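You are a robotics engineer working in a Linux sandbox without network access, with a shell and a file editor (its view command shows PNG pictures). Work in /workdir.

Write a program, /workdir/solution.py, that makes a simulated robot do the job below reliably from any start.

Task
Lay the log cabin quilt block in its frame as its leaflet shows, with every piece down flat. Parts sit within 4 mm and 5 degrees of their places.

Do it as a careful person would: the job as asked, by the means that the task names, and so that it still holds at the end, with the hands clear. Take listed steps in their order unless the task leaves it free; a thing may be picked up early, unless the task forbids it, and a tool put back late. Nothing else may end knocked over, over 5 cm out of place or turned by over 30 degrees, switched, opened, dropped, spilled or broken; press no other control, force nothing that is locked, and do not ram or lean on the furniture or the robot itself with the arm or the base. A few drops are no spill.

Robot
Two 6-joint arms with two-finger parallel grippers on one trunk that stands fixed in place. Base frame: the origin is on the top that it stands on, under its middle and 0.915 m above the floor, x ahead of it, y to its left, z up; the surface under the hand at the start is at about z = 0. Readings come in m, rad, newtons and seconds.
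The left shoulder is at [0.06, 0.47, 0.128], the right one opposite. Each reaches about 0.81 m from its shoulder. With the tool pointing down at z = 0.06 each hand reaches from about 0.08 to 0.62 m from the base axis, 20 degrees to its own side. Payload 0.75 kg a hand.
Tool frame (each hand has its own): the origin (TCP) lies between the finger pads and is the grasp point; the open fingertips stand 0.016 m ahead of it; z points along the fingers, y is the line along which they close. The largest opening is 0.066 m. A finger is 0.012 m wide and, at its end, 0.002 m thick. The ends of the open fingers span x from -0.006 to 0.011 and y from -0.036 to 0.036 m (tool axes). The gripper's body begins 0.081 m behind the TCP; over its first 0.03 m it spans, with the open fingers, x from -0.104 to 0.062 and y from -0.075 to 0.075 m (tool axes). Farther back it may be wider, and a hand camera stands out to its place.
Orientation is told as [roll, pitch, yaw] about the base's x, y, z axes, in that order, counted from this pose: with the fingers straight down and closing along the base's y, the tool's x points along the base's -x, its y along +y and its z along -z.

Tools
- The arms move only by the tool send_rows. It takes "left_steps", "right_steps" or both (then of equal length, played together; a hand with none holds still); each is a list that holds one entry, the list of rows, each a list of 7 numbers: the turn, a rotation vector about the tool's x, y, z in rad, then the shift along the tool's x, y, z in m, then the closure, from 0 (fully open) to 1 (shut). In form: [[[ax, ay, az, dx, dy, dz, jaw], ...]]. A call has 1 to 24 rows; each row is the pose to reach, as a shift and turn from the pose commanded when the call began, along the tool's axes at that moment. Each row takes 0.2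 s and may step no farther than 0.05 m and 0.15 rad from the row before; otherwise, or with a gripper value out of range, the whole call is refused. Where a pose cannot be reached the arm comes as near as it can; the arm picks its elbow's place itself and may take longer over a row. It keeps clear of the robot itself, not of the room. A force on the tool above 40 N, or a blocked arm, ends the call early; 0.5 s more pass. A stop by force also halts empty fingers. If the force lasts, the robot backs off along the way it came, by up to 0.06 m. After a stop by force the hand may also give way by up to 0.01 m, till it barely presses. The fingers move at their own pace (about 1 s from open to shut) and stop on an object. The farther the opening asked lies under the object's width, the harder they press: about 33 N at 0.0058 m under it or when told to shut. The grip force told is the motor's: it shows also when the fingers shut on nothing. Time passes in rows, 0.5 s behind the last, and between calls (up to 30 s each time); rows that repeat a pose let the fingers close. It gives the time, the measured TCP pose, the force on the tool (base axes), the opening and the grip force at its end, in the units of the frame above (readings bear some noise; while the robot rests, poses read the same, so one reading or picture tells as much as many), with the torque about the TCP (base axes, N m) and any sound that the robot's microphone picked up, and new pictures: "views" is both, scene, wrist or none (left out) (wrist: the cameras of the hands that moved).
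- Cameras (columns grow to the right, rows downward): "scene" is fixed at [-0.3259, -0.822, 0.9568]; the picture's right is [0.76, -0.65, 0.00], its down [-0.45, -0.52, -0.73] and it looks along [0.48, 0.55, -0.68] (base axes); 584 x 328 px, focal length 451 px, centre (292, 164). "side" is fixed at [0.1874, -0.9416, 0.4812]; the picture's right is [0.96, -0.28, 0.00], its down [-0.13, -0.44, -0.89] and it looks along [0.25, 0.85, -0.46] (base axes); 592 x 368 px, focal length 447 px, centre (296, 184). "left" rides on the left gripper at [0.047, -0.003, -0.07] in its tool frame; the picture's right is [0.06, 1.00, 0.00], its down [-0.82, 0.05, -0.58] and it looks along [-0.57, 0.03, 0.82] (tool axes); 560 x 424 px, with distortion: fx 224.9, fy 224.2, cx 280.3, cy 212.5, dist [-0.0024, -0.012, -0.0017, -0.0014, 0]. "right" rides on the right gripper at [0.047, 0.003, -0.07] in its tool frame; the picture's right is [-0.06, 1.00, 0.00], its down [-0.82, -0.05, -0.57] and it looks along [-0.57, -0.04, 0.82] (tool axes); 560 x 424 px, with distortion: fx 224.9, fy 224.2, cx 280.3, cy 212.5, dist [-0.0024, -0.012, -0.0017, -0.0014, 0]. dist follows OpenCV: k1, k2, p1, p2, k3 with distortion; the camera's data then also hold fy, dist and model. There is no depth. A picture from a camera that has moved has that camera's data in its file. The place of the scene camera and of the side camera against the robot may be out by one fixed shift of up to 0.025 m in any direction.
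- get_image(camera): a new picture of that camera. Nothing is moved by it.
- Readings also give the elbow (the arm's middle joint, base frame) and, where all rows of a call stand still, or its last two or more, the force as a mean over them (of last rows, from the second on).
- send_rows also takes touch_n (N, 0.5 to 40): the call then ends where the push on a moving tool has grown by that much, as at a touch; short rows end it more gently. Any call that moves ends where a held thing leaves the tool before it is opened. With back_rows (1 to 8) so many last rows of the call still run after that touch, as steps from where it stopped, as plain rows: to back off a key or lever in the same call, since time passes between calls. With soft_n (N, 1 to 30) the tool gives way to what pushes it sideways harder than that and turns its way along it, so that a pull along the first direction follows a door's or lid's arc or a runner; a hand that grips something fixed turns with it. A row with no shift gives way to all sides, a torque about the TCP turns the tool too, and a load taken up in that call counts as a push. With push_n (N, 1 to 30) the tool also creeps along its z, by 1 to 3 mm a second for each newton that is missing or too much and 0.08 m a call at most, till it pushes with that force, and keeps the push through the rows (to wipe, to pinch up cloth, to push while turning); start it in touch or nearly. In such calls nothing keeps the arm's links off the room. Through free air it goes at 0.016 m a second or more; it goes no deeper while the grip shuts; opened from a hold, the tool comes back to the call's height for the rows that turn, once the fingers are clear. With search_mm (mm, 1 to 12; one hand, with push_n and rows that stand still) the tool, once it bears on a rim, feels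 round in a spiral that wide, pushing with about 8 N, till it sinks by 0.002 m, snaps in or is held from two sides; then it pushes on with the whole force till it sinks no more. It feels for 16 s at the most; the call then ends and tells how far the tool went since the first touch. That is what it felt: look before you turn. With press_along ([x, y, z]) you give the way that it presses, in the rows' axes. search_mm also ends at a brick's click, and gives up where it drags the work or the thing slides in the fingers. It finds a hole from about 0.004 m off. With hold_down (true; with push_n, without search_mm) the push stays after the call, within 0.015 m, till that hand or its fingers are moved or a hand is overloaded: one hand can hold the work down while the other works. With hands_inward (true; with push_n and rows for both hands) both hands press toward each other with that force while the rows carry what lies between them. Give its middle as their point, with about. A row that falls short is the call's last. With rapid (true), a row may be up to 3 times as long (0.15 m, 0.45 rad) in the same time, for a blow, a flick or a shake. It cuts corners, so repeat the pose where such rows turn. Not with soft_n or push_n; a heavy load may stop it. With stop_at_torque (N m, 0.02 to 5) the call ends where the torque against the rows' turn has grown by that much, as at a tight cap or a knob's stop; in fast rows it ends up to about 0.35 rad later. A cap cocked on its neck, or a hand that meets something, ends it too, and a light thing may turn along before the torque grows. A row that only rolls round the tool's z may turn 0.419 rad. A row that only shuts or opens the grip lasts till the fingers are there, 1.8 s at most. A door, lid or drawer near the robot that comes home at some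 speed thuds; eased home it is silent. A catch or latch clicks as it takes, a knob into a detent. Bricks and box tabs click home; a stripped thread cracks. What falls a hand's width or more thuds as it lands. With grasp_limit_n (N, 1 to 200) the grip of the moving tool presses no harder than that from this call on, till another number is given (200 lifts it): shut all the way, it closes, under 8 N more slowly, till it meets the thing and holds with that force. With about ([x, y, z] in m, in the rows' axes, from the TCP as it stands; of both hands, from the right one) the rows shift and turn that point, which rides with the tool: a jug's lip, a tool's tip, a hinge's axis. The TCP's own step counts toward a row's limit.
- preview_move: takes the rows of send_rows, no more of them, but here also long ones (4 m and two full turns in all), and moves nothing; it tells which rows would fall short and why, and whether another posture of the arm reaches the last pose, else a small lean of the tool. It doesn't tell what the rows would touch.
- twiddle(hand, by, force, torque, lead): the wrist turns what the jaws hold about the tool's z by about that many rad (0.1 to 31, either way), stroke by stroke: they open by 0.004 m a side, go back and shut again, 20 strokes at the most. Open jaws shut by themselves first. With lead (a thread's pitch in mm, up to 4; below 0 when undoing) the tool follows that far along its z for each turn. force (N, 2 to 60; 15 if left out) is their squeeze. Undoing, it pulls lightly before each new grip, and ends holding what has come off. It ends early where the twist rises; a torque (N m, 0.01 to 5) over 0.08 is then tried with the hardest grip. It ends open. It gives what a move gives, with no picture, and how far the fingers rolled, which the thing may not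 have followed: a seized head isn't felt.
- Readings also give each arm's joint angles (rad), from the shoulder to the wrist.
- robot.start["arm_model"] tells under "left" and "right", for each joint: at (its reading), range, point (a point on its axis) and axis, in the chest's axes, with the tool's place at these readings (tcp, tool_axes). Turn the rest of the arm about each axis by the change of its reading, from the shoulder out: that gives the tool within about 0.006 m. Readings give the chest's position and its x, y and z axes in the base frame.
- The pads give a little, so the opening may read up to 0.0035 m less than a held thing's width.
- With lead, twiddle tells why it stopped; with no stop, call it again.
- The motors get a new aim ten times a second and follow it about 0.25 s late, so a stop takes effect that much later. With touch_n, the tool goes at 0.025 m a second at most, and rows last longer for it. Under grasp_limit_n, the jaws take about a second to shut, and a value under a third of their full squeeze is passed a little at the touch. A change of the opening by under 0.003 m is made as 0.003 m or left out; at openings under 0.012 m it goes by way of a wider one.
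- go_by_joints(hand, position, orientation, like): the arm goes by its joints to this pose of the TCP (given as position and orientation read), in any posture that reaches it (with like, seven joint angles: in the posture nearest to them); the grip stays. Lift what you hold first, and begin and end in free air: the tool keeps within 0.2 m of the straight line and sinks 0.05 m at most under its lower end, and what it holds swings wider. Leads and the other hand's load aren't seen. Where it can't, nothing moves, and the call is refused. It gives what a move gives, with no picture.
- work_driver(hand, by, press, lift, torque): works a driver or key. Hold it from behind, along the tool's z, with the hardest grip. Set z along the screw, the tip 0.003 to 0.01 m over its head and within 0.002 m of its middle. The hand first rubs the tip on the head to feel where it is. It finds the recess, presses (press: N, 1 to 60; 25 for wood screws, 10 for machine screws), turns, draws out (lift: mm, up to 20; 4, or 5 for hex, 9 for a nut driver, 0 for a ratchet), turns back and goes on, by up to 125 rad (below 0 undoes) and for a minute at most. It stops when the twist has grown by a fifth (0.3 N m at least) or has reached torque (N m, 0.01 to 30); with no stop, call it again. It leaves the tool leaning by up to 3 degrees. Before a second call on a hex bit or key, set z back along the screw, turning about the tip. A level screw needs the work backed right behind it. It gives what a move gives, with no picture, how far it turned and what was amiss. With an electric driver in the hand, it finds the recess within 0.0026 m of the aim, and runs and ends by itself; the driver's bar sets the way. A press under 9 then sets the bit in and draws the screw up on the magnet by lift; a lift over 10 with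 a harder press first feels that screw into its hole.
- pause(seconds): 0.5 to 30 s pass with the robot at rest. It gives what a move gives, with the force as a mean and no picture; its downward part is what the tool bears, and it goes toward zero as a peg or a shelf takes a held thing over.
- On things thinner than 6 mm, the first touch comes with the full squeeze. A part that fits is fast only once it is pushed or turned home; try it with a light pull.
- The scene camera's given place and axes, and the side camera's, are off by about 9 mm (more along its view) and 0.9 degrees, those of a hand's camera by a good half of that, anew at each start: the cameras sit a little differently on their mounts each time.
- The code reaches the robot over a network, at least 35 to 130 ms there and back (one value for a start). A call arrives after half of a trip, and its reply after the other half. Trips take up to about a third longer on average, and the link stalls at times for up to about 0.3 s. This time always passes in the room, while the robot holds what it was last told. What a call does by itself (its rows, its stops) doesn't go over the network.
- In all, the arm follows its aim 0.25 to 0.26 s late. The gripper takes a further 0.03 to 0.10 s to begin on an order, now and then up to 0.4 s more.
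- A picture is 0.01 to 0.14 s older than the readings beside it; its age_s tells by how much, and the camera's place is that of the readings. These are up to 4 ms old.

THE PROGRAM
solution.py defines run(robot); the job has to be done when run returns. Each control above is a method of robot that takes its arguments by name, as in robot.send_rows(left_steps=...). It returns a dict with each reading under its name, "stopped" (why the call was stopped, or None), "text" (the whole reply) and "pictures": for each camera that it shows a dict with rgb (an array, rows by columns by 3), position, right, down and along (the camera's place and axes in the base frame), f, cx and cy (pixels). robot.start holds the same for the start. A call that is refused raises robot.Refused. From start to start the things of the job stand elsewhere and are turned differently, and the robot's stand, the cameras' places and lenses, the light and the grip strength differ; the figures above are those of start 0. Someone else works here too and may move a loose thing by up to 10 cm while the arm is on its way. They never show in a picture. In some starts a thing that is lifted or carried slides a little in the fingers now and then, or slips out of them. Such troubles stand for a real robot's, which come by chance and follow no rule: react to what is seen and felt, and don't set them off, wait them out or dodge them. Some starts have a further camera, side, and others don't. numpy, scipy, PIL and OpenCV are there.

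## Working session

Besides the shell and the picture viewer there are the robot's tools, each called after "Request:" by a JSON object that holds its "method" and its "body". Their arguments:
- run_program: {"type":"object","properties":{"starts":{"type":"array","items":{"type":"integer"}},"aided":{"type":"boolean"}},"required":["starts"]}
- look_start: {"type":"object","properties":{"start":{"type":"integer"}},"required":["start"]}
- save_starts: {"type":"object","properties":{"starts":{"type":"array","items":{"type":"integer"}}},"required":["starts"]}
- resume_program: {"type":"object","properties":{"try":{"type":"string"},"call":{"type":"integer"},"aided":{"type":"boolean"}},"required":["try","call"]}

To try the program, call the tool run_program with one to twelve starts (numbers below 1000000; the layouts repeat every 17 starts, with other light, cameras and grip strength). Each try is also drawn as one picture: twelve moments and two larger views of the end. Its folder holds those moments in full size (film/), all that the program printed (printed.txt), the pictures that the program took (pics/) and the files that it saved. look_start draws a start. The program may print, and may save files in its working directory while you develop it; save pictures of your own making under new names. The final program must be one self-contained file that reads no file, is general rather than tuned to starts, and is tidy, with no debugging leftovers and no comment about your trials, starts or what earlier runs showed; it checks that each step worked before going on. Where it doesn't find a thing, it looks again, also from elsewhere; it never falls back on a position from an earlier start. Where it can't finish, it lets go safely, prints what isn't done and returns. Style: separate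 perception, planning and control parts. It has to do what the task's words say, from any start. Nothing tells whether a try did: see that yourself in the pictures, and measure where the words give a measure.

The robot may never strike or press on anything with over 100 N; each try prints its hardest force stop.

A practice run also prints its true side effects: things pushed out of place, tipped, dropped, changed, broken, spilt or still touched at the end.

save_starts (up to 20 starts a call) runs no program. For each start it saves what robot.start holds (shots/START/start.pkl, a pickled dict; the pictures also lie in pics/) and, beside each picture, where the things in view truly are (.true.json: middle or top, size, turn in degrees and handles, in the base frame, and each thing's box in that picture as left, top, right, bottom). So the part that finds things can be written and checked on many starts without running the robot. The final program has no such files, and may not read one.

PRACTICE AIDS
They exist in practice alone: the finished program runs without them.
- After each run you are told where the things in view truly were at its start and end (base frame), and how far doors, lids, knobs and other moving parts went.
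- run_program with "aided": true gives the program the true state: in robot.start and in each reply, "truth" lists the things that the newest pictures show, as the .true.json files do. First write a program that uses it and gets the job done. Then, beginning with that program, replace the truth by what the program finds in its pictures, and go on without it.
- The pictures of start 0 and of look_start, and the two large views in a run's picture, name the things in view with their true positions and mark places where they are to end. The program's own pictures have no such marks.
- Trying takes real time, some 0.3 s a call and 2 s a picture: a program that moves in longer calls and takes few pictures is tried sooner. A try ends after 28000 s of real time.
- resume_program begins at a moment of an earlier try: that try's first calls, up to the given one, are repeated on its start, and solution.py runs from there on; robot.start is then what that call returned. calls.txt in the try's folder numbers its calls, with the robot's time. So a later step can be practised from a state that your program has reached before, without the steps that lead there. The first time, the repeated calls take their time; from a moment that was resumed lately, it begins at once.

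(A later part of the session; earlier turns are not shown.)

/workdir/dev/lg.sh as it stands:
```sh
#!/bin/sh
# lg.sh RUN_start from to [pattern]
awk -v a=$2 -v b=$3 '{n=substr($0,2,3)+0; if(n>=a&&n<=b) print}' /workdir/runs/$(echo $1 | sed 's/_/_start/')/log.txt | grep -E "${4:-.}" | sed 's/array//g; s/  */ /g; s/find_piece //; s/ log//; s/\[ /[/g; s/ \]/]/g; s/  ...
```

```bash
cd /workdir; W=170 dev/lg.sh 037_202 225 350 "" | head -150
```

```text
[225 446] move r [388.7 -441.5 47.4] 0 miss [-0.6 -0.4 0.4 -0.1 -0.1 0.2] calls 1 op 40.3
[226 448] move r [388.8 -441.4 32.4] 0 miss [0.4 -0.1 -0.4 -0. 0.1 -0.1] calls 1 op 40.3
[228 452] move r [388.5 -441.6 89.8] 0 miss [-0.3 -0.1 -0.5 -0. 0.2 -0.2] calls 1 op 23.4
[228 452] INSERT right long purple
[228 452] FORCED DROP roll long purple
[229 456] move r [252.7 -156.1 96.3] 2 miss [0. 0.9 -0.3 -0. 0.1 0.] calls 1 op 23.4
[231 458] PRINT Mishap: forced drop.
[233 460] GIVE_UP_HOLD
[234 461] SEARCH long purple
[235 463] move r [219.3 -155.2 180.] 0 miss [-0.1 -0.5 -1.6 0.1 0.1 -0.1] calls 1 op 65.4
[236 463] find_anyhow e0 long purple True (([257.1, -211., 17.6]), ([36.1, 3.5, 2.5]), 1)
[237 471] move r [207.4 -213.1 95.1] 3 miss [0.3 0.1 -0.3 0.1 -0.1 -0.1] calls 1 op 65.4
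[238 471] follow frame True L1591 e0.91 c0.89 ends[1.0, 1.0] rel [0.2 -0.7 0.3 0. -0. 0.] chi 1.6 at [243.2 -77.4 0.] 3.4
[238 471] find_on_tray e1 long purple False False
[238 471] find_anyhow e1 long purple True (([257.4, -210.6, 16.2]), ([33.7, 1.2, 3.4]), '', 'SIDE', 1)
[238 471] print long purple top [0.03, 0.28] None
[238 471] print long purple top [0.12, 0.26] None
[238 471] PICK right long purple
[239 484] move r [207.7 -213.5 94.5] 3 miss [-0.5 0.5 -0.2 0. 0.1 0.1] calls 1 op 39.3
[240 484] follow frame True L1358 e0.83 c0.91 ends[0.79, 1.0] rel [-0. 0.1 -0.1 0. 0. 0.] chi 0.8 at [243.3 -77.5 0.] 3.4
[240 484] print long purple other [0.97] [0.1 0.1 -0. 0.2 0. 0.1]
[240 484] print long purple top [0.03, 0.23] None
[240 484] print long purple top [0.13, 0.25] None
[241 489] move r [249.4 -227.2 51.1] 3 miss [0.6 0.6 1.6 0.1 -0.3 0.1] calls 1 op 39.3
[242 489] follow frame True L1329 e0.76 c0.92 ends[1.0] rel [0. 0.2 0.2 0.2 0.1 0.] chi 1.4 at [243.3 -77.3 0.] 3.4
[242 489] print long purple other [0.93] [-1.4 1.3 0.3 -0.4 0.4 -0.2]
[242 489] print long purple top [-0.0, 0.2] None
[242 489] print long purple top [0.12, 0.24] None
[242 489] REACH_DOWN right long purple
[243 493] move r [257.7 -223.3 46.7] 3 miss [1.3 -0.1 1.1 -0.2 -0.1 -0.3] calls 1 op 39.3
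[244 495] move r [257.2 -219.1 37.6] 3 miss [-0.2 -0.5 0.2 0.1 0. 0.1] calls 1 op 39.3
[246 499] move r [257. -219.6 100.7] 3 miss [0.5 -0.9 -0.1 -0.3 -0.1 -0.1] calls 1 op 22.0
[246 499] TURN_OVER right long purple
[247 502] move r [388.4 -448.5 93.3] 0 miss [-0.6 -0.4 -0.3 -0.3 0.1 0.1] calls 1 op 22.0
[248 502] held [0.9] [0.2 0.2 5.3 0.9 0.1 0.1] 
[252 510] move r [388.5 -448.7 44.4] 0 miss [0.6 -0. -0.4 -0.2 -0.1 0.3] calls 4 op 22.0
[253 512] move r [388.5 -448.7 34.4] 0 miss [-0. -0.3 0.5 -0.1 0. 0.] calls 1 op 22.0
[253 512] GIVE_UP_HOLD
[255 517] move r [388.4 -504.5 70.1] 0 miss [0. -0.6 -1.7 -0.2 0.2 0.1] calls 1 op 25.1
[255 517] SEARCH long purple
[256 521] move r [340. -431.4 180.] 0 miss [-0.4 -0.5 0.1 0.2 0. 0.] calls 1 op 65.5
[257 521] find_anyhow e0 long purple True (([389.9, -440.6, 17.5]), ([1.4, -1.4, -0.2]), 2)
[258 531] move r [340.1 -440.4 95.] 0 miss [-1. -0.2 0.3 -0. 0. -0.] calls 1 op 65.5
[259 531] find_on_tray e1 long purple True (([388.7, -440.9, 14.8]), ([0., 0., -0.2]), 2)
[259 531] print long purple top [0.04, 0.25] None
[259 531] print long purple top [0.02, 0.16] None
[259 531] find_anyhow e1 long purple True (([388.6, -440.8, 15.3]), ([0.1, 0.3, -0.2]), 2)
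[259 531] print long purple top [0.05, 0.25] None
[259 531] print long purple top [0.01, 0.17] None
[259 531] PICK right long purple
[260 542] move r [338.8 -440.7 92.8] 0 miss [-0.7 0.7 0.3 0.2 0.1 -0.1] calls 1 op 40.5
[261 542] print long purple other [0.98] [0.2 0.1 0. -0. -0. -0.]
[261 542] print long purple top [0.04, 0.25] None
[261 542] print long purple top [0.01, 0.17] None
[262 546] move r [388.9 -440.8 52.7] 0 miss [-0.9 -0.4 0.4 -0. -0.2 -0.4] calls 1 op 40.5
[263 546] print long purple other [0.96] [-0.2 -0.3 0.5 -0.1 0. 0.]
[263 546] print long purple top [0.06, 0.21] None
[263 546] print long purple top [0.04, 0.2] None
[263 546] REACH_DOWN right long purple
[264 550] move r [388.7 -441. 47.] 0 miss [-1. -0.2 0.9 0. 0. -0.] calls 1 op 40.5
[265 553] move r [388.7 -441. 32.] 0 miss [0.5 -0.2 0. -0. 0. -0.2] calls 1 op 40.5
[267 557] move r [389.2 -441.3 90.1] 0 miss [0.4 0.1 -1.2 -0. -0. -0.2] calls 1 op 23.4
[267 557] TURN_OVER right long purple
[268 560] move r [389.3 -443.5 89.4] 0 miss [0.7 -1.1 0.1 -0.1 -0.3 -0.1] calls 1 op 23.4
[269 560] held [0.94] [-0.2 -0. 10.9 0.1 -0.3 0.2] 
[270 563] move r [389.1 -443.5 40.3] 0 miss [-0.4 -0.1 -1.3 -0.1 0.1 -0.1] calls 1 op 23.4
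[271 565] move r [389.1 -443.5 30.3] 0 miss [0.8 -1. 0.6 -0.1 -0.3 -0.2] calls 1 op 23.4
[271 565] GIVE_UP_HOLD
[273 570] move r [389.3 -499.8 65.6] 0 miss [0.5 0.1 -1.9 -0.2 0.4 -0.2] calls 1 op 26.4
[273 570] SEARCH long purple
[274 574] move r [340. -431.9 180.] 0 miss [0. -0.4 -0.1 0.2 -0.1 -0.2] calls 1 op 65.9
[275 574] find_anyhow e0 long purple True (([280.1, -259.5, 14.1]), ([0.4, 2., 1.3]), 3)
[276 583] move r [230.4 -260.7 91.6] 1 miss [0.1 1. 0.3 -0. 0.2 0.] calls 1 op 65.9
[277 583] find_on_tray e1 long purple False False
[277 583] find_anyhow e1 long purple True (([303.8, -260.7, 25.]), ([-0.9, -2.5, -0.1]), '', 'SIDE', 3)
[277 583] print long purple top [0.09, 0.45] None
[277 583] print long purple top [0.01, 0.26] None
[277 583] PICK right long purple
[278 592] move r [254.1 -260.5 103.3] 0 miss [-0.1 -0.1 0.5 0.1 -0.1 -0.1] calls 1 op 39.0
[279 592] print long purple other [0.92] [0.7 0.1 2. 0.1 1. 0.1]
[279 592] print long purple top [0.11, 0.39] None
[279 592] print long purple top [0.01, 0.25] None
[280 596] move r [303.7 -260.2 65.] 0 miss [-0.3 0.8 0.4 -0.1 0.2 -0.1] calls 1 op 39.0
[281 596] print long purple other [0.9] [3.1 0.3 -2. -0.1 -0.3 -0.]
[281 596] print long purple top [0.1, 0.54] None
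[281 596] print long purple top [0.05, 0.26] None
[281 596] REACH_DOWN right long purple
[282 600] move r [306.9 -260.2 56.7] 0 miss [-0.7 -0.4 0.5 0. -0. -0.1] calls 1 op 39.0
[283 602] move r [307.3 -260.3 41.7] 0 miss [-0.6 -0.2 -0.4 -0.1 0.1 -0.2] calls 1 op 39.0
[285 606] move r [306.8 -260.6 93.2] 0 miss [-0.2 0.3 -0.8 0.1 0.1 -0.] calls 1 op 23.4
[285 606] TURN_OVER right long purple
[286 610] move r [388.2 -444.1 89.5] 0 miss [0.3 -0.6 -0.3 -0.2 -0.1 -0.] calls 1 op 23.4
[287 610] held [0.83] [1. 0.1 10.1 -0.4 -1. -0.1] SLID 1.2
[292 621] move r [388.1 -445.2 41.1] 1 miss [3.5 3.1 8.3 0.9 -0.8 -0.7] calls 5 op 23.4
[293 624] move r [388.1 -445.2 31.1] 1 miss [4.8 4.5 16.8 1.4 -1.2 -0.7] calls 1 op 23.6
[293 624] GIVE_UP_HOLD
[295 629] move r [388.9 -501.7 66.] 1 miss [-1.5 -1.3 -2.2 -0.2 0.4 0.2] calls 1 op 26.6
[295 629] SEARCH long purple
[296 633] move r [340. -426.4 180.] 0 miss [-0.7 -1.2 0.6 -0.5 0. -0.1] calls 1 op 65.5
[297 633] find_on_tray e2 short purple True (([372.8, -441.3, 15.]), ([0., 0., 1.2]), 0)
[297 633] find_anyhow e0 long purple True (([384.6, -492.9, 18.8]), ([-1.2, -0.1, -0.4]), '', 'SIDE', 4)
[298 645] move r [334.8 -492.6 97.] 0 miss [-0.5 -1.5 -2. -0.2 0.4 0.] calls 1 op 65.5
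[299 645] find_on_tray e1 long purple False False
[299 645] find_anyhow e1 long purple True (([384.6, -494.5, 19.]), ([-1.3, 1.3, -0.5]), 4)
[299 645] print long purple top [0.02, 0.25] None
[299 645] print long purple top [0.0, 0.22] None
[299 645] PICK right long purple
[300 656] move r [334.9 -494.1 96.5] -1 miss [1.2 -1.5 0.2 -0.2 -0.3 0.1] calls 1 op 40.7
[301 656] print long purple other [0.97] [0.1 0. -0.2 -0.1 0. 0.]
[301 656] print long purple top [-0.01, 0.24] None
[301 656] print long purple top [0.01, 0.22] None
[302 661] move r [385.5 -493.6 56.1] 0 miss [-1.6 -0.1 -1.9 -0.2 0.1 0.] calls 1 op 40.7
[303 661] print long purple other [0.94] [0.9 0.1 -0.6 0. -0.3 -0.2]
[303 661] print long purple top [-0.03, 0.21] None
[303 661] print long purple top [0.02, 0.23] None
[303 661] REACH_DOWN right long purple
[304 665] move r [386.1 -493.6 49.5] -1 miss [-0.1 0.5 -1.8 0. 0.3 0.3] calls 1 op 40.7
[305 667] move r [385.9 -493.9 34.5] -1 miss [0.6 -1.5 -2.3 -0.2 0.1 0.2] calls 1 op 40.7
[307 670] settle miss [-0.1 -0.9 -0.7 -0.1 0.1 0.3] calls 2
[309 674] move r [386.1 -493.5 90.7] 0 miss [1.1 0.1 -0.3 0.1 0.1 0.2] calls 1 op 22.0
[309 674] TURN_OVER right long purple
[310 677] move r [388.7 -442.9 88.9] 0 miss [-1. -0.6 -2.5 -0.2 0.3 -0.1] calls 1 op 22.0
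[311 677] held [0.88] [0.1 -1.1 11.2 0.3 -0.4 -0.4] 
[316 688] move r [388.8 -442.6 41.] 1 miss [2.7 1.4 6.2 0.6 -0.3 -0.8] calls 5 op 22.0
[317 690] move r [388.8 -442.6 31.] 1 miss [3.6 3.3 15.2 1. -0.7 -0.9] calls 1 op 22.2
[317 690] GIVE_UP_HOLD
[319 696] move r [389.1 -498.7 66.4] 1 miss [0.1 -2.2 -2.5 -0.5 0.2 0.3] calls 1 op 25.3
[319 696] SEARCH long purple
[320 700] move r [340. -427.3 180.] 0 miss [-0.4 -1.9 0.2 -0.2 -0.1 -0.] calls 1 op 65.4
[321 700] find_anyhow e0 long purple True (([389.4, -442.8, 16.4]), ([-0.6, 0.7, 0.6]), '', 'SIDE', 5)
[322 711] move r [339.7 -443.4 94.7] 1 miss [1.2 -2.1 -1.3 -0.4 -0.1 -0.] calls 1 op 65.4
[323 711] find_on_tray e1 long purple False False
[323 711] find_anyhow e1 long purple True (([391.8, -443., 12.1]), ([-1., -3., 0.6]), 5)
[323 711] print long purple top [-0.06, 0.22] None
[323 711] print long purple top [0.05, 0.2] None
[323 711] PICK right long purple
[324 720] move r [342.1 -443.6 89.6] 1 miss [0.8 -0.3 -2.5 0. 0. 0.5] calls 1 op 40.3
[325 720] print long purple other [0.98] [-0.3 0.6 0.1 0.3 0.1 -0.]
[325 720] print long purple top [-0.05, 0.2] None
[325 720] print long purple top [0.05, 0.2] None
[326 724] move r [370.1 -442.3 48.5] 1 miss [1.3 -1. -1.1 -0.4 0.1 0.2] calls 1 op 40.3
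[327 724] print long purple other [0.96] [-1.4 -0.3 2.9 -0.1 1. 0.1]
[327 724] print long purple top [-0.06, 0.17] None
[327 724] print long purple top [0.05, 0.23] None
[327 724] GRASP merit 14 room 2.5 op 40 depth 11
[327 724] REACH_DOWN right long purple
[328 728] move r [379.1 -442.8 45.7] 1 miss [-0.5 -1. -1.5 -0.3 0.4 0.2] calls 1 op 40.3
[329 730] move r [379.7 -442.9 30.7] 1 miss [0.3 -0.7 1.1 -0.2 -0.1 -0.3] calls 1 op 40.3
[330 732] settle miss [0.4 -0.8 1. -0.1 -0.1 -0.1] calls 1
[332 736] move r [380.7 -444.9 93.7] 1 miss [-0.6 -1.2 -0.4 -0. -0. 0.4] calls 1 op 22.2
```

```bash
cd /workdir; python3 dev/ov.py 037_202:257 :275 :277 :297; cat dev/ov.py | head -30
```

```text
import sys,glob,cv2,numpy as np
# usage: ov.py RUN:call[:k] ...   (k = which overlay of that call, default first)
fs=[]
for a in sys.argv[1:]:
    r,c,*k=a.split(':'); r=r if '_' in r else None
    d=r or d
    have=sorted({int(f.split('/')[-1][:3]) for f in glob.glob(f'/workdir/runs/{d.replace("_","_start")}/ov/*.jpg')}); c=min(have,key=lambda h:abs(h-int(c)))
    fs.append(sorted(glob.glob(f'/workdir/runs/{d.replace("_","_start")}/ov/{int(c):03d}_*.jpg'))[int(k[0]) if k else 0])
ims=[cv2.imread(f) for f in fs][:6];cols=2 if len(ims)<=4 else 3
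if cols==3: ims=[cv2.resize(i,None,fx=.75,fy=.75,interpolation=cv2.INTER_AREA) for i in ims]
if len(ims)==1: cols=1
while len(ims)%cols: ims.append(ims[0]*0)
cv2.imwrite('/workdir/v/o.jpg',np.vstack([np.hstack(ims[i:i+cols]) for i in range(0,len(ims),cols)]),[1,92])
```

View /workdir/v/o.jpg

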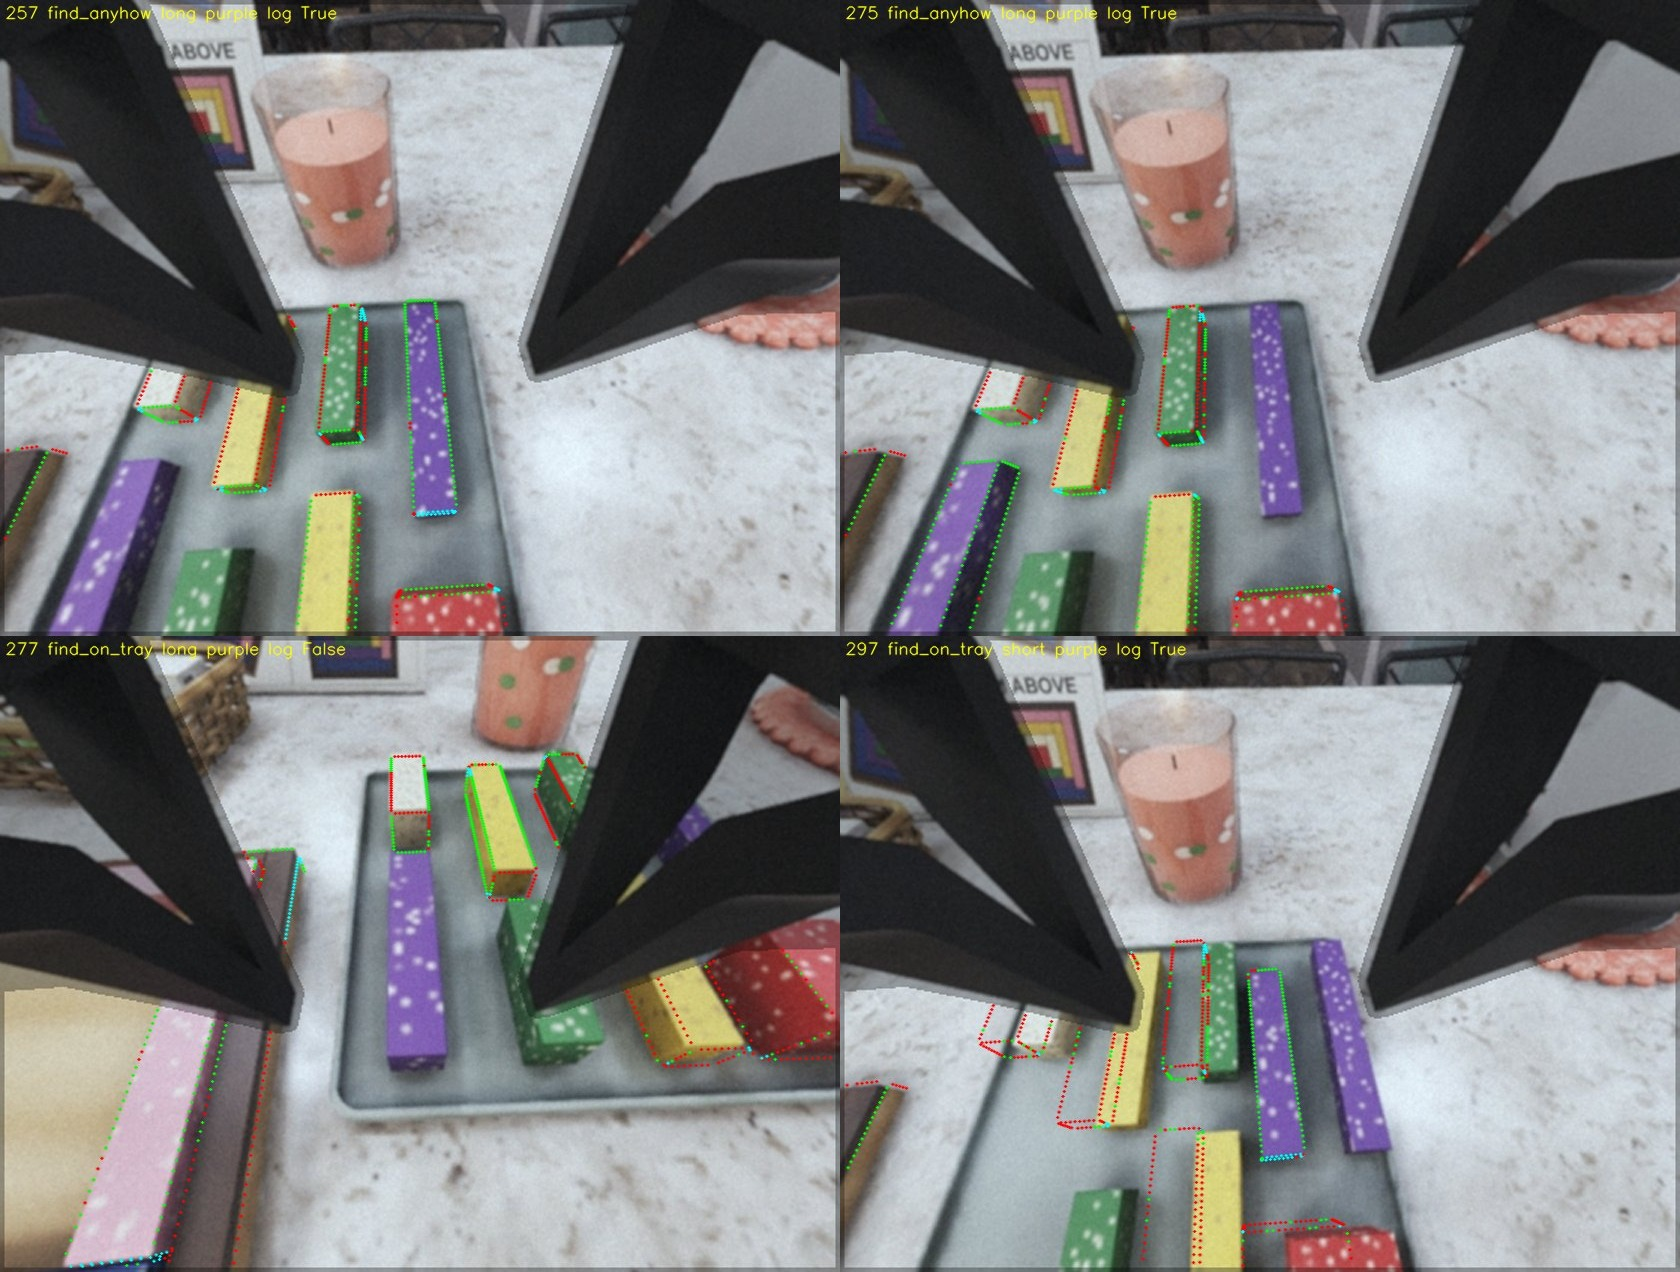

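```bash
cd /workdir; cat src/2_perception.py
```

```text
# ======================================================================================
# Perception
# ======================================================================================

# Per material its shades, lit, shaded or overexposed: hue and its tolerance in degrees, then the
# ranges of saturation and of brightness, where the table's white has brightness 1.
SHADES = {
    'blue': [(222, 12, 0.25, 1.0, 0.12, 2.0)],
    'purple': [(266, 14, 0.20, 1.0, 0.12, 2.0), (290, 28, 0.25, 1.0, 0.08, 0.45)],
    'green': [(125, 22, 0.18, 1.0, 0.12, 2.0)],
    'red': [(358, 7, 0.42, 1.0, 0.15, 2.0), (357, 7, 0.33, 1.0, 0.90, 2.0)],
    'yellow': [(55, 8, 0.22, 1.0, 0.70, 2.0), (43, 7, 0.50, 1.0, 0.30, 2.0), (60, 8, 0.10, 1.0, 1.0, 2.0)],
    'pink': [(322, 27, 0.05, 0.35, 0.85, 2.0), (346, 16, 0.20, 0.48, 0.30, 1.0)],
    'cream': [(0, 360, 0.0, 0.05, 1.02, 2.0), (52, 30, 0.025, 0.12, 0.85, 2.0), (46, 16, 0.08, 0.32, 0.50, 0.92)],
    'rim': [(0, 24, 0.06, 0.42, 0.15, 0.78)],
    'wood': [(40, 12, 0.12, 0.55, 0.65, 2.0)],
}
MATERIALS = list(SHADES)
PALE = ('pink', 'cream')    # these lose their hue where the picture is overexposed

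# The outline of the finger on the tool's +y side as its camera sees it, y counted from the pad:
# along the inner back edge to the tip, then up the outer front edge and out along its carriage.
FINGERTIP = 16 * MM
FINGER_OUTLINE = np.array([(-21.6, 4.7, -30), (-4.75, 0, 16), (4.75, 0, 16), (4.75, 3.1, 16),
                           (10.4, 15.1, -12), (13.0, 20.5, -24), (14.5, 70, -24)]) * MM

PROFILE_STEP = 0.5          # pixels between the samples across an edge


def table_white(rgb):
    """The colour of the table: the median of the bright pixels that have hardly any hue but the camera's cast."""
    pixels = rgb[::3, ::3].reshape(-1, 3).astype(np.float32)
    pixels, white = pixels[pixels.max(1) < 253], np.ones(3)
    for saturation in (0.35, 0.14, 0.1):
        balanced = pixels / white
        pale = np.ptp(balanced, axis=1) < saturation * balanced.max(1)
        pale &= balanced[:, 2] > 0.8 * np.percentile(balanced[pale, 2], 90)
        white = np.median(pixels[pale], axis=0)
    return white


def finger_outlines(opening):
    outline = FINGER_OUTLINE + (0, opening / 2, 0)
    return outline, outline * (1, -1, 1)


class Picture:
    """A hand camera's picture, freed of lens distortion, with the pose that it was taken from."""

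    def __init__(self, data, white, calibration, angles, mount):
        self.calibration, self.angles, self.mount = calibration, angles, mount
        self.place()
        self.focal = np.array([data['f'], data.get('fy', data['f'])])
        self.centre = np.array([data['cx'], data['cy']])
        lens = np.array([[self.focal[0], 0, self.centre[0]], [0, self.focal[1], self.centre[1]], [0, 0, 1]])
        self.extent = np.array(data['rgb'].shape[1::-1])
        maps = cv2.initUndistortRectifyMap(lens, np.asarray(data.get('dist', np.zeros(5)), float), None, lens,
                                           tuple(map(int, self.extent)), cv2.CV_32FC1)
        self.rgb = cv2.remap(data['rgb'].astype(np.float32), *maps, cv2.INTER_CUBIC,
                             borderMode=cv2.BORDER_REPLICATE)
        self.clear = np.zeros(self.rgb.shape[:2], np.float32)       # 1 where the room can be seen
        self.clear[3:-3, 3:-3] = 1
        smooth = np.maximum(cv2.GaussianBlur(self.rgb, (0, 0), 0.8), 1)
        exposure = np.clip(table_white(data['rgb']).mean() / white.mean(), 0.85, 1.15)
        balanced = smooth / white
        balanced += ramp(smooth, 248, 253) * (balanced.max(2, keepdims=True) - balanced)    # a full channel leads
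        self._hsv = cv2.cvtColor(np.float32(balanced / exposure), cv2.COLOR_RGB2HSV)
        self._glare = ramp(smooth.max(2), 248, 253) * ramp(smooth.min(2), 215, 230)
        self.tinted = ramp(self._hsv[..., 1], 0.1, 0.16)            # neither table nor tray is
        self.lightness = np.clip(self._hsv[..., 2], 0.7, 1.15) - 1  # beyond the table's
        self._likeness = {}

    def place(self):
        """Brings the poses up to date with the arm's calibration."""
        self.tool = self.calibration.tool(self.angles)
        self.camera = self.tool @ self.mount

    def _hide(self, corners, margin):
        polygon = np.int32(corners.round())
        cv2.fillPoly(self.clear, [polygon], 0)
        cv2.polylines(self.clear, [polygon], True, 0, 2 * margin + 1)

    def hide_fingers(self, opening):
        for outline in finger_outlines(opening):
            corners = self.pixels(apply(inv(self.mount), outline))
            back = corners[1] + 1000 * unit(corners[0] - corners[1])
            out = corners[-2] + 1000 * unit(corners[-1] - corners[-2])
            self._hide(np.vstack([back, corners[1:-1], out]), 4)

    def hide_piece(self, piece):
        self._hide(self.outline(piece), 3)

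    def outline(self, piece):
        return cv2.convexHull(np.float32(self.project(apply(piece.pose, piece.points())).clip(-9999, 9999)))

    def pixels(self, in_camera):
        return in_camera[..., :2] / np.maximum(in_camera[..., 2:], 1e-3) * self.focal + self.centre

    def project(self, points):
        return self.pixels(apply(inv(self.camera), points))

    def rays(self, pixels):
        flat = (pixels - self.centre) / self.focal
        return np.concatenate([flat, np.ones_like(flat[..., :1])], -1) @ self.camera[:3, :3].T

    def likeness(self, material):
        """Per pixel, from 0 to 1, how well its colour suits the material."""
        if material not in self._likeness:
            hue, saturation, value = cv2.split(self._hsv)
            shades = [ramp(abs(wrap(hue - middle, 360)), 1.5 * tolerance, 0.8 * tolerance)
                      * ramp(saturation, 0.7 * pale - 1e-3, 1.2 * pale) * ramp(saturation, 1.25 * strong, 0.9 * strong)
                      * ramp(value, dark - 0.07, dark + 0.05) * ramp(value, bright + 0.08, bright - 0.04)
                      for middle, tolerance, pale, strong, dark, bright in SHADES[material]]
            self._likeness[material] = np.float32(np.max(shades + [0.8 * self._glare * (material in PALE)], axis=0))
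        return self._likeness[material]


def sample(image, pixels):
    """Values of the image at an array of pixels; 0 outside it."""
    if not pixels.size:
        return np.zeros(pixels.shape[:-1] + image.shape[2:], np.float32)
    grid = np.clip(pixels, -9, 9999).astype(np.float32).reshape(len(pixels), -1, 2)
    return cv2.remap(image, grid, None, cv2.INTER_LINEAR).reshape(pixels.shape[:-1] + image.shape[2:])


def face_label(body_index, material, axis, sign):
    return (body_index * len(MATERIALS) + MATERIALS.index(material)) * 6 + 2 * axis + (sign > 0)


def faces_seen(picture, bodies, pixels):
    """The label of the modelled face that each pixel shows, -1 for none."""
    rays = picture.rays(pixels).reshape(-1, 3)
    labels, nearest = np.full(len(rays), -1), np.full(len(rays), np.inf)
    for index, body in enumerate(bodies):
        origin = apply(inv(body.pose), picture.camera[:3, 3])
        slope = 1 / ((rays @ body.pose[:3, :3]).T + 1e-12)
        for box in body.boxes:
            middle, reach = (box.centre - origin)[:, None] * slope, box.half[:, None] * abs(slope)
            entries = middle - reach
            enter = entries.max(0)
            hit = np.flatnonzero((enter < (middle + reach).min(0)) & (enter > 0) & (enter < nearest))
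            axis = entries[:, hit].argmax(0)
            labels[hit] = face_label(index, box.material, axis, -slope[axis, hit])
            nearest[hit] = enter[hit]
    return labels.reshape(pixels.shape[:-1])


def box_edges(box):
    """Per edge its middle, its half as a vector, and its two faces as (axis, sign), the top first."""
    for along, first, second in ((0, 2, 1), (1, 2, 0), (2, 0, 1)):
        for one in (1, -1):
            for other in (1, -1):
                middle = np.zeros(3)
                middle[[first, second]] = one * box.half[first], other * box.half[second]
                yield box.centre + middle, np.eye(3)[along] * box.half[along], ((first, one), (second, other))


class Edges:
    """Points on the model edges that the picture should show, and the search across them."""

    SPACING = 3 * MM

    def __init__(self, picture, bodies, measured):
        self.picture, self.bodies = picture, bodies
        rows = []
        for index, body in enumerate(bodies):
            if body in measured:
                rows += self._facing_edges(index, body, len(rows))
        table = np.vstack(rows) if rows else np.zeros((0, 15))
        in_camera = apply(inv(picture.camera), table[:, :3])
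        table = table[(in_camera[:, 2] > 0.02) & (sample(picture.clear, picture.pixels(in_camera)) > 0.99)]
        pixel = picture.project(table[:, :3])
        along = picture.project(table[:, :3] + table[:, 3:6]) - pixel
        normal = unit(along[:, ::-1] * (1, -1))
        inward = picture.project(table[:, :3] + table[:, 6:9]) - pixel
        normal *= np.where((normal * inward).sum(1) > 0, -1, 1)[:, None]
        around = faces_seen(picture, bodies, pixel[:, None] + normal[:, None] * np.c_[[-3, -0.6, 0.6, 3]])
        looks = np.where(around < 0, -1, around % (6 * len(MATERIALS)))     # faces that look alike show no edge
        materials = np.where(around < 0, -1, looks // 6)
        rounded = (materials[:, 1:3] == MATERIALS.index('rim')).all(1)      # nor do the faces of the rim
        seen = (around[:, 1] == table[:, 9]) & (looks[:, 1] != looks[:, 2]) & ~rounded
        table, around = table[seen], around[seen]
        self.point, self.pixel, self.normal = table[:, :3], pixel[seen], normal[seen]
        self.owner, self.edge, self.of_top, self.end, self.crease = table[:, 10:15].astype(int).T
        self.length = np.minimum(norm(along[seen], axis=1), 8)
        self.edge_length = np.bincount(self.edge, self.length)[self.edge]
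        self.alone = (around[:, 0] == around[:, 1]) & (around[:, 2] == around[:, 3])
        self.inside, self.outside = materials[seen, 1], materials[seen, 3]
        self.merges = (self.inside == self.outside) & (around[:, 3] // (6 * len(MATERIALS)) != self.owner)

    def _facing_edges(self, index, body, number):
        eye, rotation, rows = apply(inv(body.pose), self.picture.camera[:3, 3]), body.pose[:3, :3], []
        for box in body.boxes:
            for middle, half, faces in box_edges(box):
                facing = [face for face in faces if (eye - middle)[face[0]] * face[1] > 0]
                in_shadow = box.material == 'wood' and faces[0] == (2, -1)
                if not facing or in_shadow or norm(half) < 4 * MM:
                    continue
                face = facing[0]
                other = faces[1] if face == faces[0] else faces[0]
                count = max(3, int(2 * norm(half) / self.SPACING))
                points = middle + np.outer((np.arange(count) + 1) * 2 / (count + 1) - 1, half)
                facts = np.r_[rotation @ half * 2 / (count + 1), -other[1] * MM * rotation[:, other[0]],
                              face_label(index, box.material, *face), index, number + len(rows),
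                              faces[0] == (2, 1), faces[1][1] * (faces[1][0] == 0), len(facing) == 2]
                rows.append(np.c_[apply(body.pose, points), np.tile(facts, (count, 1))])
        return rows

    def _across(self, image, reach):
        steps = np.arange(-reach, reach + 0.01, PROFILE_STEP)
        line = self.pixel[:, None] + self.normal[:, None] * steps[:, None]
        along = self.normal[:, None, ::-1] * (1, -1)
        return np.mean([sample(image, line + along * offset) for offset in (-1.5, 0, 1.5)], axis=0)

    def _slopes(self, reach):
        """The change of colour over two pixels at each step across the edges."""
        colours = self._across(self.picture.rgb, reach + 1)
        clear = self._across(self.picture.clear, reach + 1) > 0.99
        return (colours[:, 4:] - colours[:, :-4]) * (clear[:, 4:] & clear[:, :-4])[..., None]

    def evidence(self, reach):
        """How well each step across each edge suits that edge, by contrast and by colour."""
        slopes = self._slopes(reach)
        strength = norm(slopes, axis=2)
        score = 0.5 * strength / (strength + 20)
        darkening = -slopes.mean(2)
        score += 0.4 * (self.crease & self.of_top)[:, None] * darkening / (abs(darkening) + 15)
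        boundary = self.inside != self.outside
        for material in np.unique(np.r_[self.inside, self.outside]):
            if material >= 0:
                likeness = self._across(self.picture.likeness(MATERIALS[material]), reach + 2)
                fall = likeness[:, :-8] - likeness[:, 8:]
                sense = 0.6 * (self.inside == material) - 0.3 * (self.outside == material)
                score += (boundary * sense)[:, None] * fall
        clear = self._across(self.picture.clear, reach) > 0.99
        return np.where(clear, score, 0.15)

    def offsets(self, reach):
        """Where, in pixels, the picture's edge lies across each point, and how strong it is."""
        strength = norm(self._slopes(reach + 1), axis=2)
        steps = np.arange(-reach, reach + 0.01, PROFILE_STEP)
        inner = strength[:, 2:-2]
        peaks = (inner >= strength[:, 1:-3]) & (inner >= strength[:, 3:-1])
        best = (peaks * inner / (1 + (steps / reach) ** 2)).argmax(1)
        rows = np.arange(len(best))
        before, peak, after = (strength[rows, best + 2 + step] for step in (-2, 0, 2))
        fraction = np.clip((after - before) / (2 * np.maximum(2 * peak - before - after, 1e-3)), -0.5, 0.5)
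        return steps[best] + fraction, peak * peaks[rows, best]

    def jacobian(self, measured):
        """Pixels across each edge per shift and turn of the tool, then of each measured body."""
        camera = self.picture.camera
        seen = apply(inv(camera), self.point)
        scaled = self.normal * self.picture.focal / seen[:, 2:]
        push = np.c_[scaled, -(scaled * seen[:, :2]).sum(1) / seen[:, 2]] @ camera[:3, :3].T

        def about(placement):
            return np.c_[push, np.cross(self.point - placement[:3, 3], push)]

        return np.hstack([-about(self.picture.tool)] +
                         [about(body.pose) * (self.owner == self.bodies.index(body))[:, None] for body in measured])


def best_step(evidence, weights, jacobian, offset):
    """The step, in spreads, that brings the most evidence onto the edges: a cross-entropy search.
    offset is how many spreads the pose already lies from the expected one."""
    random = np.random.default_rng(0)
    middle = evidence.shape[1] // 2
    rows = np.arange(len(evidence)) * evidence.shape[1]
    mean, covariance = np.zeros(len(offset)), np.eye(len(offset)) * 1.5
    best = mean
    for blur in (5, 4, 3, 2, 1.5, 1):
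        smooth = gaussian_filter1d(evidence, blur, axis=1)
        smooth[:, [0, -1]] = 0
        steps = random.multivariate_normal(mean, covariance + 1e-6 * np.eye(len(mean)), 1200)
< truncated lines 278-293 >
...self.length > 60 and self.edges > share and self.colour > share - 0.15
                and sum(end > 0.35 for end in self.ends) >= ends and min(self.ends, default=1) > 0.12)


class Belief:
    """The covariance of the errors of some things' estimates, as a Kalman filter keeps it."""

    def __init__(self, things):
        ends = np.cumsum([thing.UNKNOWNS for thing in things])
        self.slots = {thing: slice(end - thing.UNKNOWNS, end) for thing, end in zip(things, ends)}
        self.covariance = np.zeros((ends[-1], ends[-1]))

    def fade(self, thing, kept):
        """Keeps only this share of each of the thing's errors."""
        shares = np.ones(len(self.covariance))
        shares[self.slots[thing]] = kept
        self.covariance *= np.outer(shares, shares)

    def loosen(self, effects):
        """Adds independent errors; effects tells per thing how each of them moves its unknowns."""
        root = np.zeros((len(self.covariance), next(iter(effects.values())).shape[1]))
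        for thing, effect in effects.items():
            root[self.slots[thing]] = effect
        self.covariance += root @ root.T

    def unsettle(self, body, own, riders=()):
        """The body may have moved by a spread in its own axes, and the riders along with it."""
        motions = np.kron(np.eye(2), body.pose[:3, :3]) * own
        self.loosen({each: carried(motions, body.pose, each.pose) for each in (body, *riders)})

    def put(self, body, placement, own, witness=None):
        """Starts the body anew at a pose.  If a picture or an arm is the witness of that pose, the
        body shares the errors of its calibration, except where the spread is zero."""
        body.pose = placement
        self.fade(body, 0)
        if witness:
            shared = carried(witness.calibration.jacobian(witness.angles), witness.tool, placement)
            transfer = np.eye(len(self.covariance))
            transfer[self.slots[body], self.slots[witness.calibration]] = shared * np.c_[own > 0]
            self.covariance = transfer @ self.covariance @ transfer.T
        self.unsettle(body, own)
        return self


class Fit:
    """Changes the estimates, as far as the belief allows, until the edges of the measured bodies
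    lie on the picture's.  Its own unknowns are independent and counted in standard deviations."""

    FAINTEST_EDGE = 9

    def __init__(self, belief, picture, bodies, measured):
        self.belief, self.picture, self.bodies, self.measured = belief, picture, list(bodies), measured
        effect = np.zeros((1 + len(measured), 6, len(belief.covariance)))
        if picture.calibration in belief.slots:
            effect[0, :, belief.slots[picture.calibration]] = picture.calibration.jacobian(picture.angles)
        for rows, body in zip(effect[1:], measured):
            rows[:, belief.slots[body]] = np.eye(6)
        effect = np.vstack(effect)
        variances, axes = np.linalg.eigh(effect @ belief.covariance @ effect.T)
        deviations, axes = np.sqrt(variances[variances > 1e-12]), axes[:, variances > 1e-12]
        self.root, self.gain = axes * deviations, belief.covariance @ effect.T @ axes / deviations
        self.first = {thing: thing.estimate for thing in belief.slots if thing.estimate is not None}
        self.moved, self.information = np.zeros(len(deviations)), np.eye(len(deviations))

    def _move(self, step):
        self.moved = self.moved + step
        changes = self.gain @ self.moved
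        for thing, estimate in self.first.items():
            thing.adjust(estimate, changes[self.belief.slots[thing]])
        self.picture.place()

    def conclude(self, confirmed):
        """Adds what the picture told to the belief if it is confirmed, and else takes it all back."""
        if confirmed:
            self.belief.covariance -= self.gain @ (np.eye(len(self.moved)) - inv(self.information)) @ self.gain.T
        else:
            self._move(-self.moved)
        return confirmed

    def search(self, *bodies):
        """Coarse alignment of bodies that move as one, as far across the picture as they may be off."""
        for share, farthest in ((1, 35), (0.4, 12)):
            edges = Edges(self.picture, self.bodies, bodies)
            if len(edges.point) < 8:
                break
            some = slice(None, None, 1 + len(edges.point) // 400)
            jacobian = edges.jacobian(self.measured)[some] @ self.root
            reach = int(min(farthest, share * (4 * np.percentile(norm(jacobian, axis=1), 90) + 3)))
            if reach > 4:
                weights = (edges.length / np.sqrt(edges.edge_length + 10))[some]
                ways = np.linalg.svd(jacobian * np.sqrt(weights)[:, None], full_matrices=False)[2][:6]
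                self._move(best_step(edges.evidence(reach)[some], weights, jacobian @ ways.T, ways @ self.moved) @ ways)
        return self

    def refine(self):
        """Fine alignment of all together, by robust least squares."""
        for reach in (3, 2, 1.5):
            edges = Edges(self.picture, self.bodies, self.measured)
            if not len(edges.point):
                break
            offsets, strength = edges.offsets(reach)
            jacobian = edges.jacobian(self.measured)
            shared = 0.12 ** 2 + (0.12 * MM * norm(jacobian[:, :3], axis=1)) ** 2     # by a whole edge
            trust = edges.length / (5 * 0.4 ** 2 + edges.edge_length * shared)
            trust *= ramp(strength, self.FAINTEST_EDGE - 3, 25) * np.where(edges.alone, 1, 0.1)
            jacobian, step = jacobian @ self.root, np.zeros(len(self.moved))
            for scale in np.array([1, 0.6, 0.4, 0.3]) * reach:
                weights = trust / (1 + ((offsets - jacobian @ step) / scale) ** 2) ** 2
                self.information = jacobian.T @ (jacobian * weights[:, None]) + np.eye(len(step))
                step = np.linalg.solve(self.information, jacobian.T @ (weights * offsets) - self.moved)
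            self._move(step)
        return self

    def support(self, *bodies):
        """How far the picture bears the bodies out: the length of their edges in view, the share
        of it that is found, that share at each end in view, and the share of the right colour."""
        edges = Edges(self.picture, self.bodies, bodies)
        if len(edges.point) < 8:
            return Support(0, 0, [], 0)
        offsets, strength = edges.offsets(2)
        scale = self.picture.focal[0] / apply(inv(self.picture.camera), edges.point)[:, 2]
        tolerance = np.where(edges.alone, np.clip(0.6 * MM * scale, 1, 2), 2.5)
        found = (abs(offsets) < tolerance) & (strength > self.FAINTEST_EDGE)
        weights = edges.length * np.where(edges.alone, 1, 0.3)
        across = edges.normal[:, None] * np.c_[[2.5, 4, 5.5]]
        inside, outside = edges.pixel[:, None] - across, edges.pixel[:, None] + across
        colour = np.zeros(len(found))
        for material in np.unique(edges.inside):
            mine = edges.inside == material
            colour[mine] = sample(self.picture.likeness(MATERIALS[material]), inside[mine]).max(1)
        ends = {}
        for edge in np.unique(edges.edge[edges.end != 0]):
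            mine = edges.edge == edge
            if mine.sum() >= 4:
                within, beyond = (np.median(sample(self.picture.rgb, side[mine]), axis=(0, 1))
                                  for side in (inside, outside))
                shown = max(found[mine].mean() * ramp(norm(within - beyond), 8, 18), 0.7 * edges.merges[mine].mean())
                end = edges.end[mine][0]
                ends[end] = max(ends.get(end, 0), colour[mine].mean() * max(shown, 0.25))
        return Support(edges.length.sum(), np.average(found, weights=weights), list(ends.values()),
                       np.average(colour, weights=weights))


class Print:
    """The dots on a piece's top, as one picture shows them.  In later pictures they tell how the
    piece lies, also where its ends merge with what is behind them."""

    STEP = 0.6 * MM
    MARGIN = 1.5 * MM
    BLUR = 2.5                              # pixels by which the surroundings shine into the top
    FARTHEST_SLIDE = np.array([40, 12])     # steps along and across
    FAIR_MATCH, GOOD_MATCH = 0.55, 0.8

    def __init__(self, picture, piece):
        self.size, self.period = piece.size, piece.period
        self.freedom = piece.freedom(4, 2, 3, 6)
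        self.freedom[3] = 1 * DEG
        self.points, self.strip = self._grid(0), self._grid(self.FARTHEST_SLIDE)
        self.shade, self.known = self._top(picture, piece.pose)

    def _grid(self, beyond):
        rows, columns = (self.size[:2] / 2 - self.MARGIN) // self.STEP + beyond
        x, y = np.mgrid[-rows:rows + 1, -columns:columns + 1] * self.STEP
        return np.dstack([x, y, np.full(x.shape, self.size[2] / 2)])

    @staticmethod
    def _flattened(picture, placement, points):
        """The green, in which all prints show, at points of the top's plane, and which of them are in view."""
        pixels = picture.project(apply(placement, points))
        shade = np.log(np.maximum(sample(picture.rgb, pixels)[..., 1], 0) + 20)
        return shade, np.float32(sample(picture.clear, pixels) > 0.99)

    def _top(self, picture, placement):
        """The same for the top itself, without its blurred border."""
        shade, clear = self._flattened(picture, placement, self.points)
        scales = norm(np.gradient(picture.project(apply(placement, self.points)), self.STEP, axis=(0, 1)), axis=3)
        border = (self.size[:2] / 2 - abs(self.points[..., :2])) * scales.transpose(1, 2, 0)
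        return shade, clear * (border.min(2) > self.BLUR)

    @staticmethod
    def _dots(shade, known, blur):
        """The shade without its grain and without the slow changes of the light."""
        fine, coarse = (cv2.GaussianBlur(shade * known, (0, 0), width)
                        / (cv2.GaussianBlur(known, (0, 0), width) + 1e-6) for width in (blur, 1.5 + blur))
        return (fine - coarse) * known

    def _slide(self, picture, placement):
        """The best match of the print, and its pose, among poses that differ by a slide."""
        shade, clear = self._flattened(picture, placement, self.strip)
        seen, dots = self._dots(shade, clear, 1.5), self._dots(self.shade, self.known, 1.5)
        seen, dots = (np.tanh(image / (2 * dots.std() + 1e-6)) for image in (seen, dots))
        overlap, energy = (cv2.matchTemplate(*pair, cv2.TM_CCORR) for pair in ((seen, dots), (seen ** 2, self.known)))
        matches = overlap / np.sqrt(np.maximum(energy, 0) * (dots ** 2).sum() + 1e-6)
        steps = np.unravel_index(matches.argmax(), matches.shape) - self.FARTHEST_SLIDE
        return matches.max(), placement @ shift(*steps * self.STEP)

    def _settle(self, picture, guess):
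        """The match and the pose after least squares on the shades."""
        own, moved = self.freedom, np.zeros(6)
        for blur in (3, 3, 2, 2, 1.2, 1.2, 1.2):
            placement = guess @ twist(moved * own)
            shade, clear = self._top(picture, placement)
            both = clear * self.known
            inner = cv2.erode(both, np.ones((3, 3))) > 0
            if inner.sum() < 0.4 * self.known.sum() + 1:
                return 0, guess
            seen, dots = (self._dots(image, both, blur) for image in (shade, self.shade))
            slope, points = np.dstack(np.gradient(seen, self.STEP))[inner], self.points[inner]
            seen, dots, rays = seen[inner], dots[inner], points - apply(inv(placement), picture.camera[:3, 3])
            push = np.c_[slope, -(slope * rays[:, :2]).sum(1) / rays[:, 2]]
            jacobian = np.c_[push, np.cross(points, push)] * own
            misses = dots * seen.std() / (dots.std() + 1e-9) - seen
            weights = 1 / (8 * np.pi * blur ** 2 * (misses.var() + 0.25 * misses ** 2) + 1e-12)
            moved += np.linalg.solve(jacobian.T @ (jacobian * weights[:, None]) + np.eye(6),
                                     jacobian.T @ (weights * misses) - moved)
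        return seen @ dots / (norm(seen) * norm(dots) + 1e-9), guess @ twist(moved * own)

    def locate(self, picture, guess):
        """The pose, at the guess or slid and tipped from it, at which the print shows; else None."""
        match, placement = self._settle(picture, guess)
        if match < self.GOOD_MATCH:
            tries = [self._slide(picture, guess @ shift(z=up * MM) @ spin(y=pitch * DEG, z=yaw * DEG))
                     for up in (-6, -3, 0, 3) for pitch in range(-24, 25, 3) for yaw in (-2, 0, 2)]
            other = self._settle(picture, max(tries, key=itemgetter(0))[1])
            if other[0] > match + 0.05:
                match, placement = other
        return placement if match >= self.FAIR_MATCH else None


def calibrate_mount(pictures, nominal):
    """The camera's true pose in the tool frame, from the outline of the fingers in pictures that
    are given as (picture, opening).  Returns it with the share of the outline that was found."""
    limits = spread(5, 5, 0.5, 0.5)
    views = []
    for picture, opening in pictures:
        points, tangents = [], []
        for outline, sense in zip(finger_outlines(opening), (1, -1)):
            for corner, count in ((0, 24), (1, 6), (3, 24)):
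                side = outline[corner + 1] - outline[corner]
                points.append(outline[corner] + np.outer((np.arange(count) + 1) / (count + 1), side))
                tangents.append(np.tile(unit(side) * sense * MM, (count, 1)))
        views.append((picture, picture.rgb.max(2), np.vstack(points), np.vstack(tangents)))

    def outline_in(picture, points, tangents, steps):
        mounts = nominal[:3, :3] @ Rotation.from_rotvec(steps[:, 3:] * limits[3:]).as_matrix()
        eyes = nominal[:3, 3] + steps[:, :3] * limits[:3]
        pixel, ahead = (picture.pixels((place - eyes[:, None]) @ mounts) for place in (points, points + tangents))
        return pixel, unit((ahead - pixel)[..., ::-1] * (1, -1))

    def contrast(steps, blur):
        shares = []
        for picture, brightness, points, tangents in views:
            smooth = cv2.GaussianBlur(brightness, (0, 0), blur)
            pixel, normal = outline_in(picture, points, tangents, steps)
            inside, outside = (sample(smooth, pixel + normal * sense * max(blur, 0.8)) for sense in (-1, 1))
            shares.append((outside - inside) / (abs(outside - inside) + 60))
        return np.hstack(shares)

    random = np.random.default_rng(0)
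    mean, covariance = np.zeros(6), np.eye(6) * 1.5
    for blur in (8, 6, 4, 3, 2, 1.5, 1, 0.7, 0.5, 0.5, 0.5, 0.5):
        steps = random.multivariate_normal(mean, covariance, 1000)
        elite = steps[np.argsort(0.5 * (steps ** 2).sum(1) - 300 * contrast(steps, blur).mean(1))[:60]]
        mean, covariance = elite.mean(0), 2 * np.cov(elite.T)
    mount = pose(nominal[:3, 3] + mean[:3] * limits[:3], nominal[:3, :3] @ turn(mean[3:] * limits[3:]))
    return mount, (contrast(mean[None], 0.5) > 0.2).mean()
```

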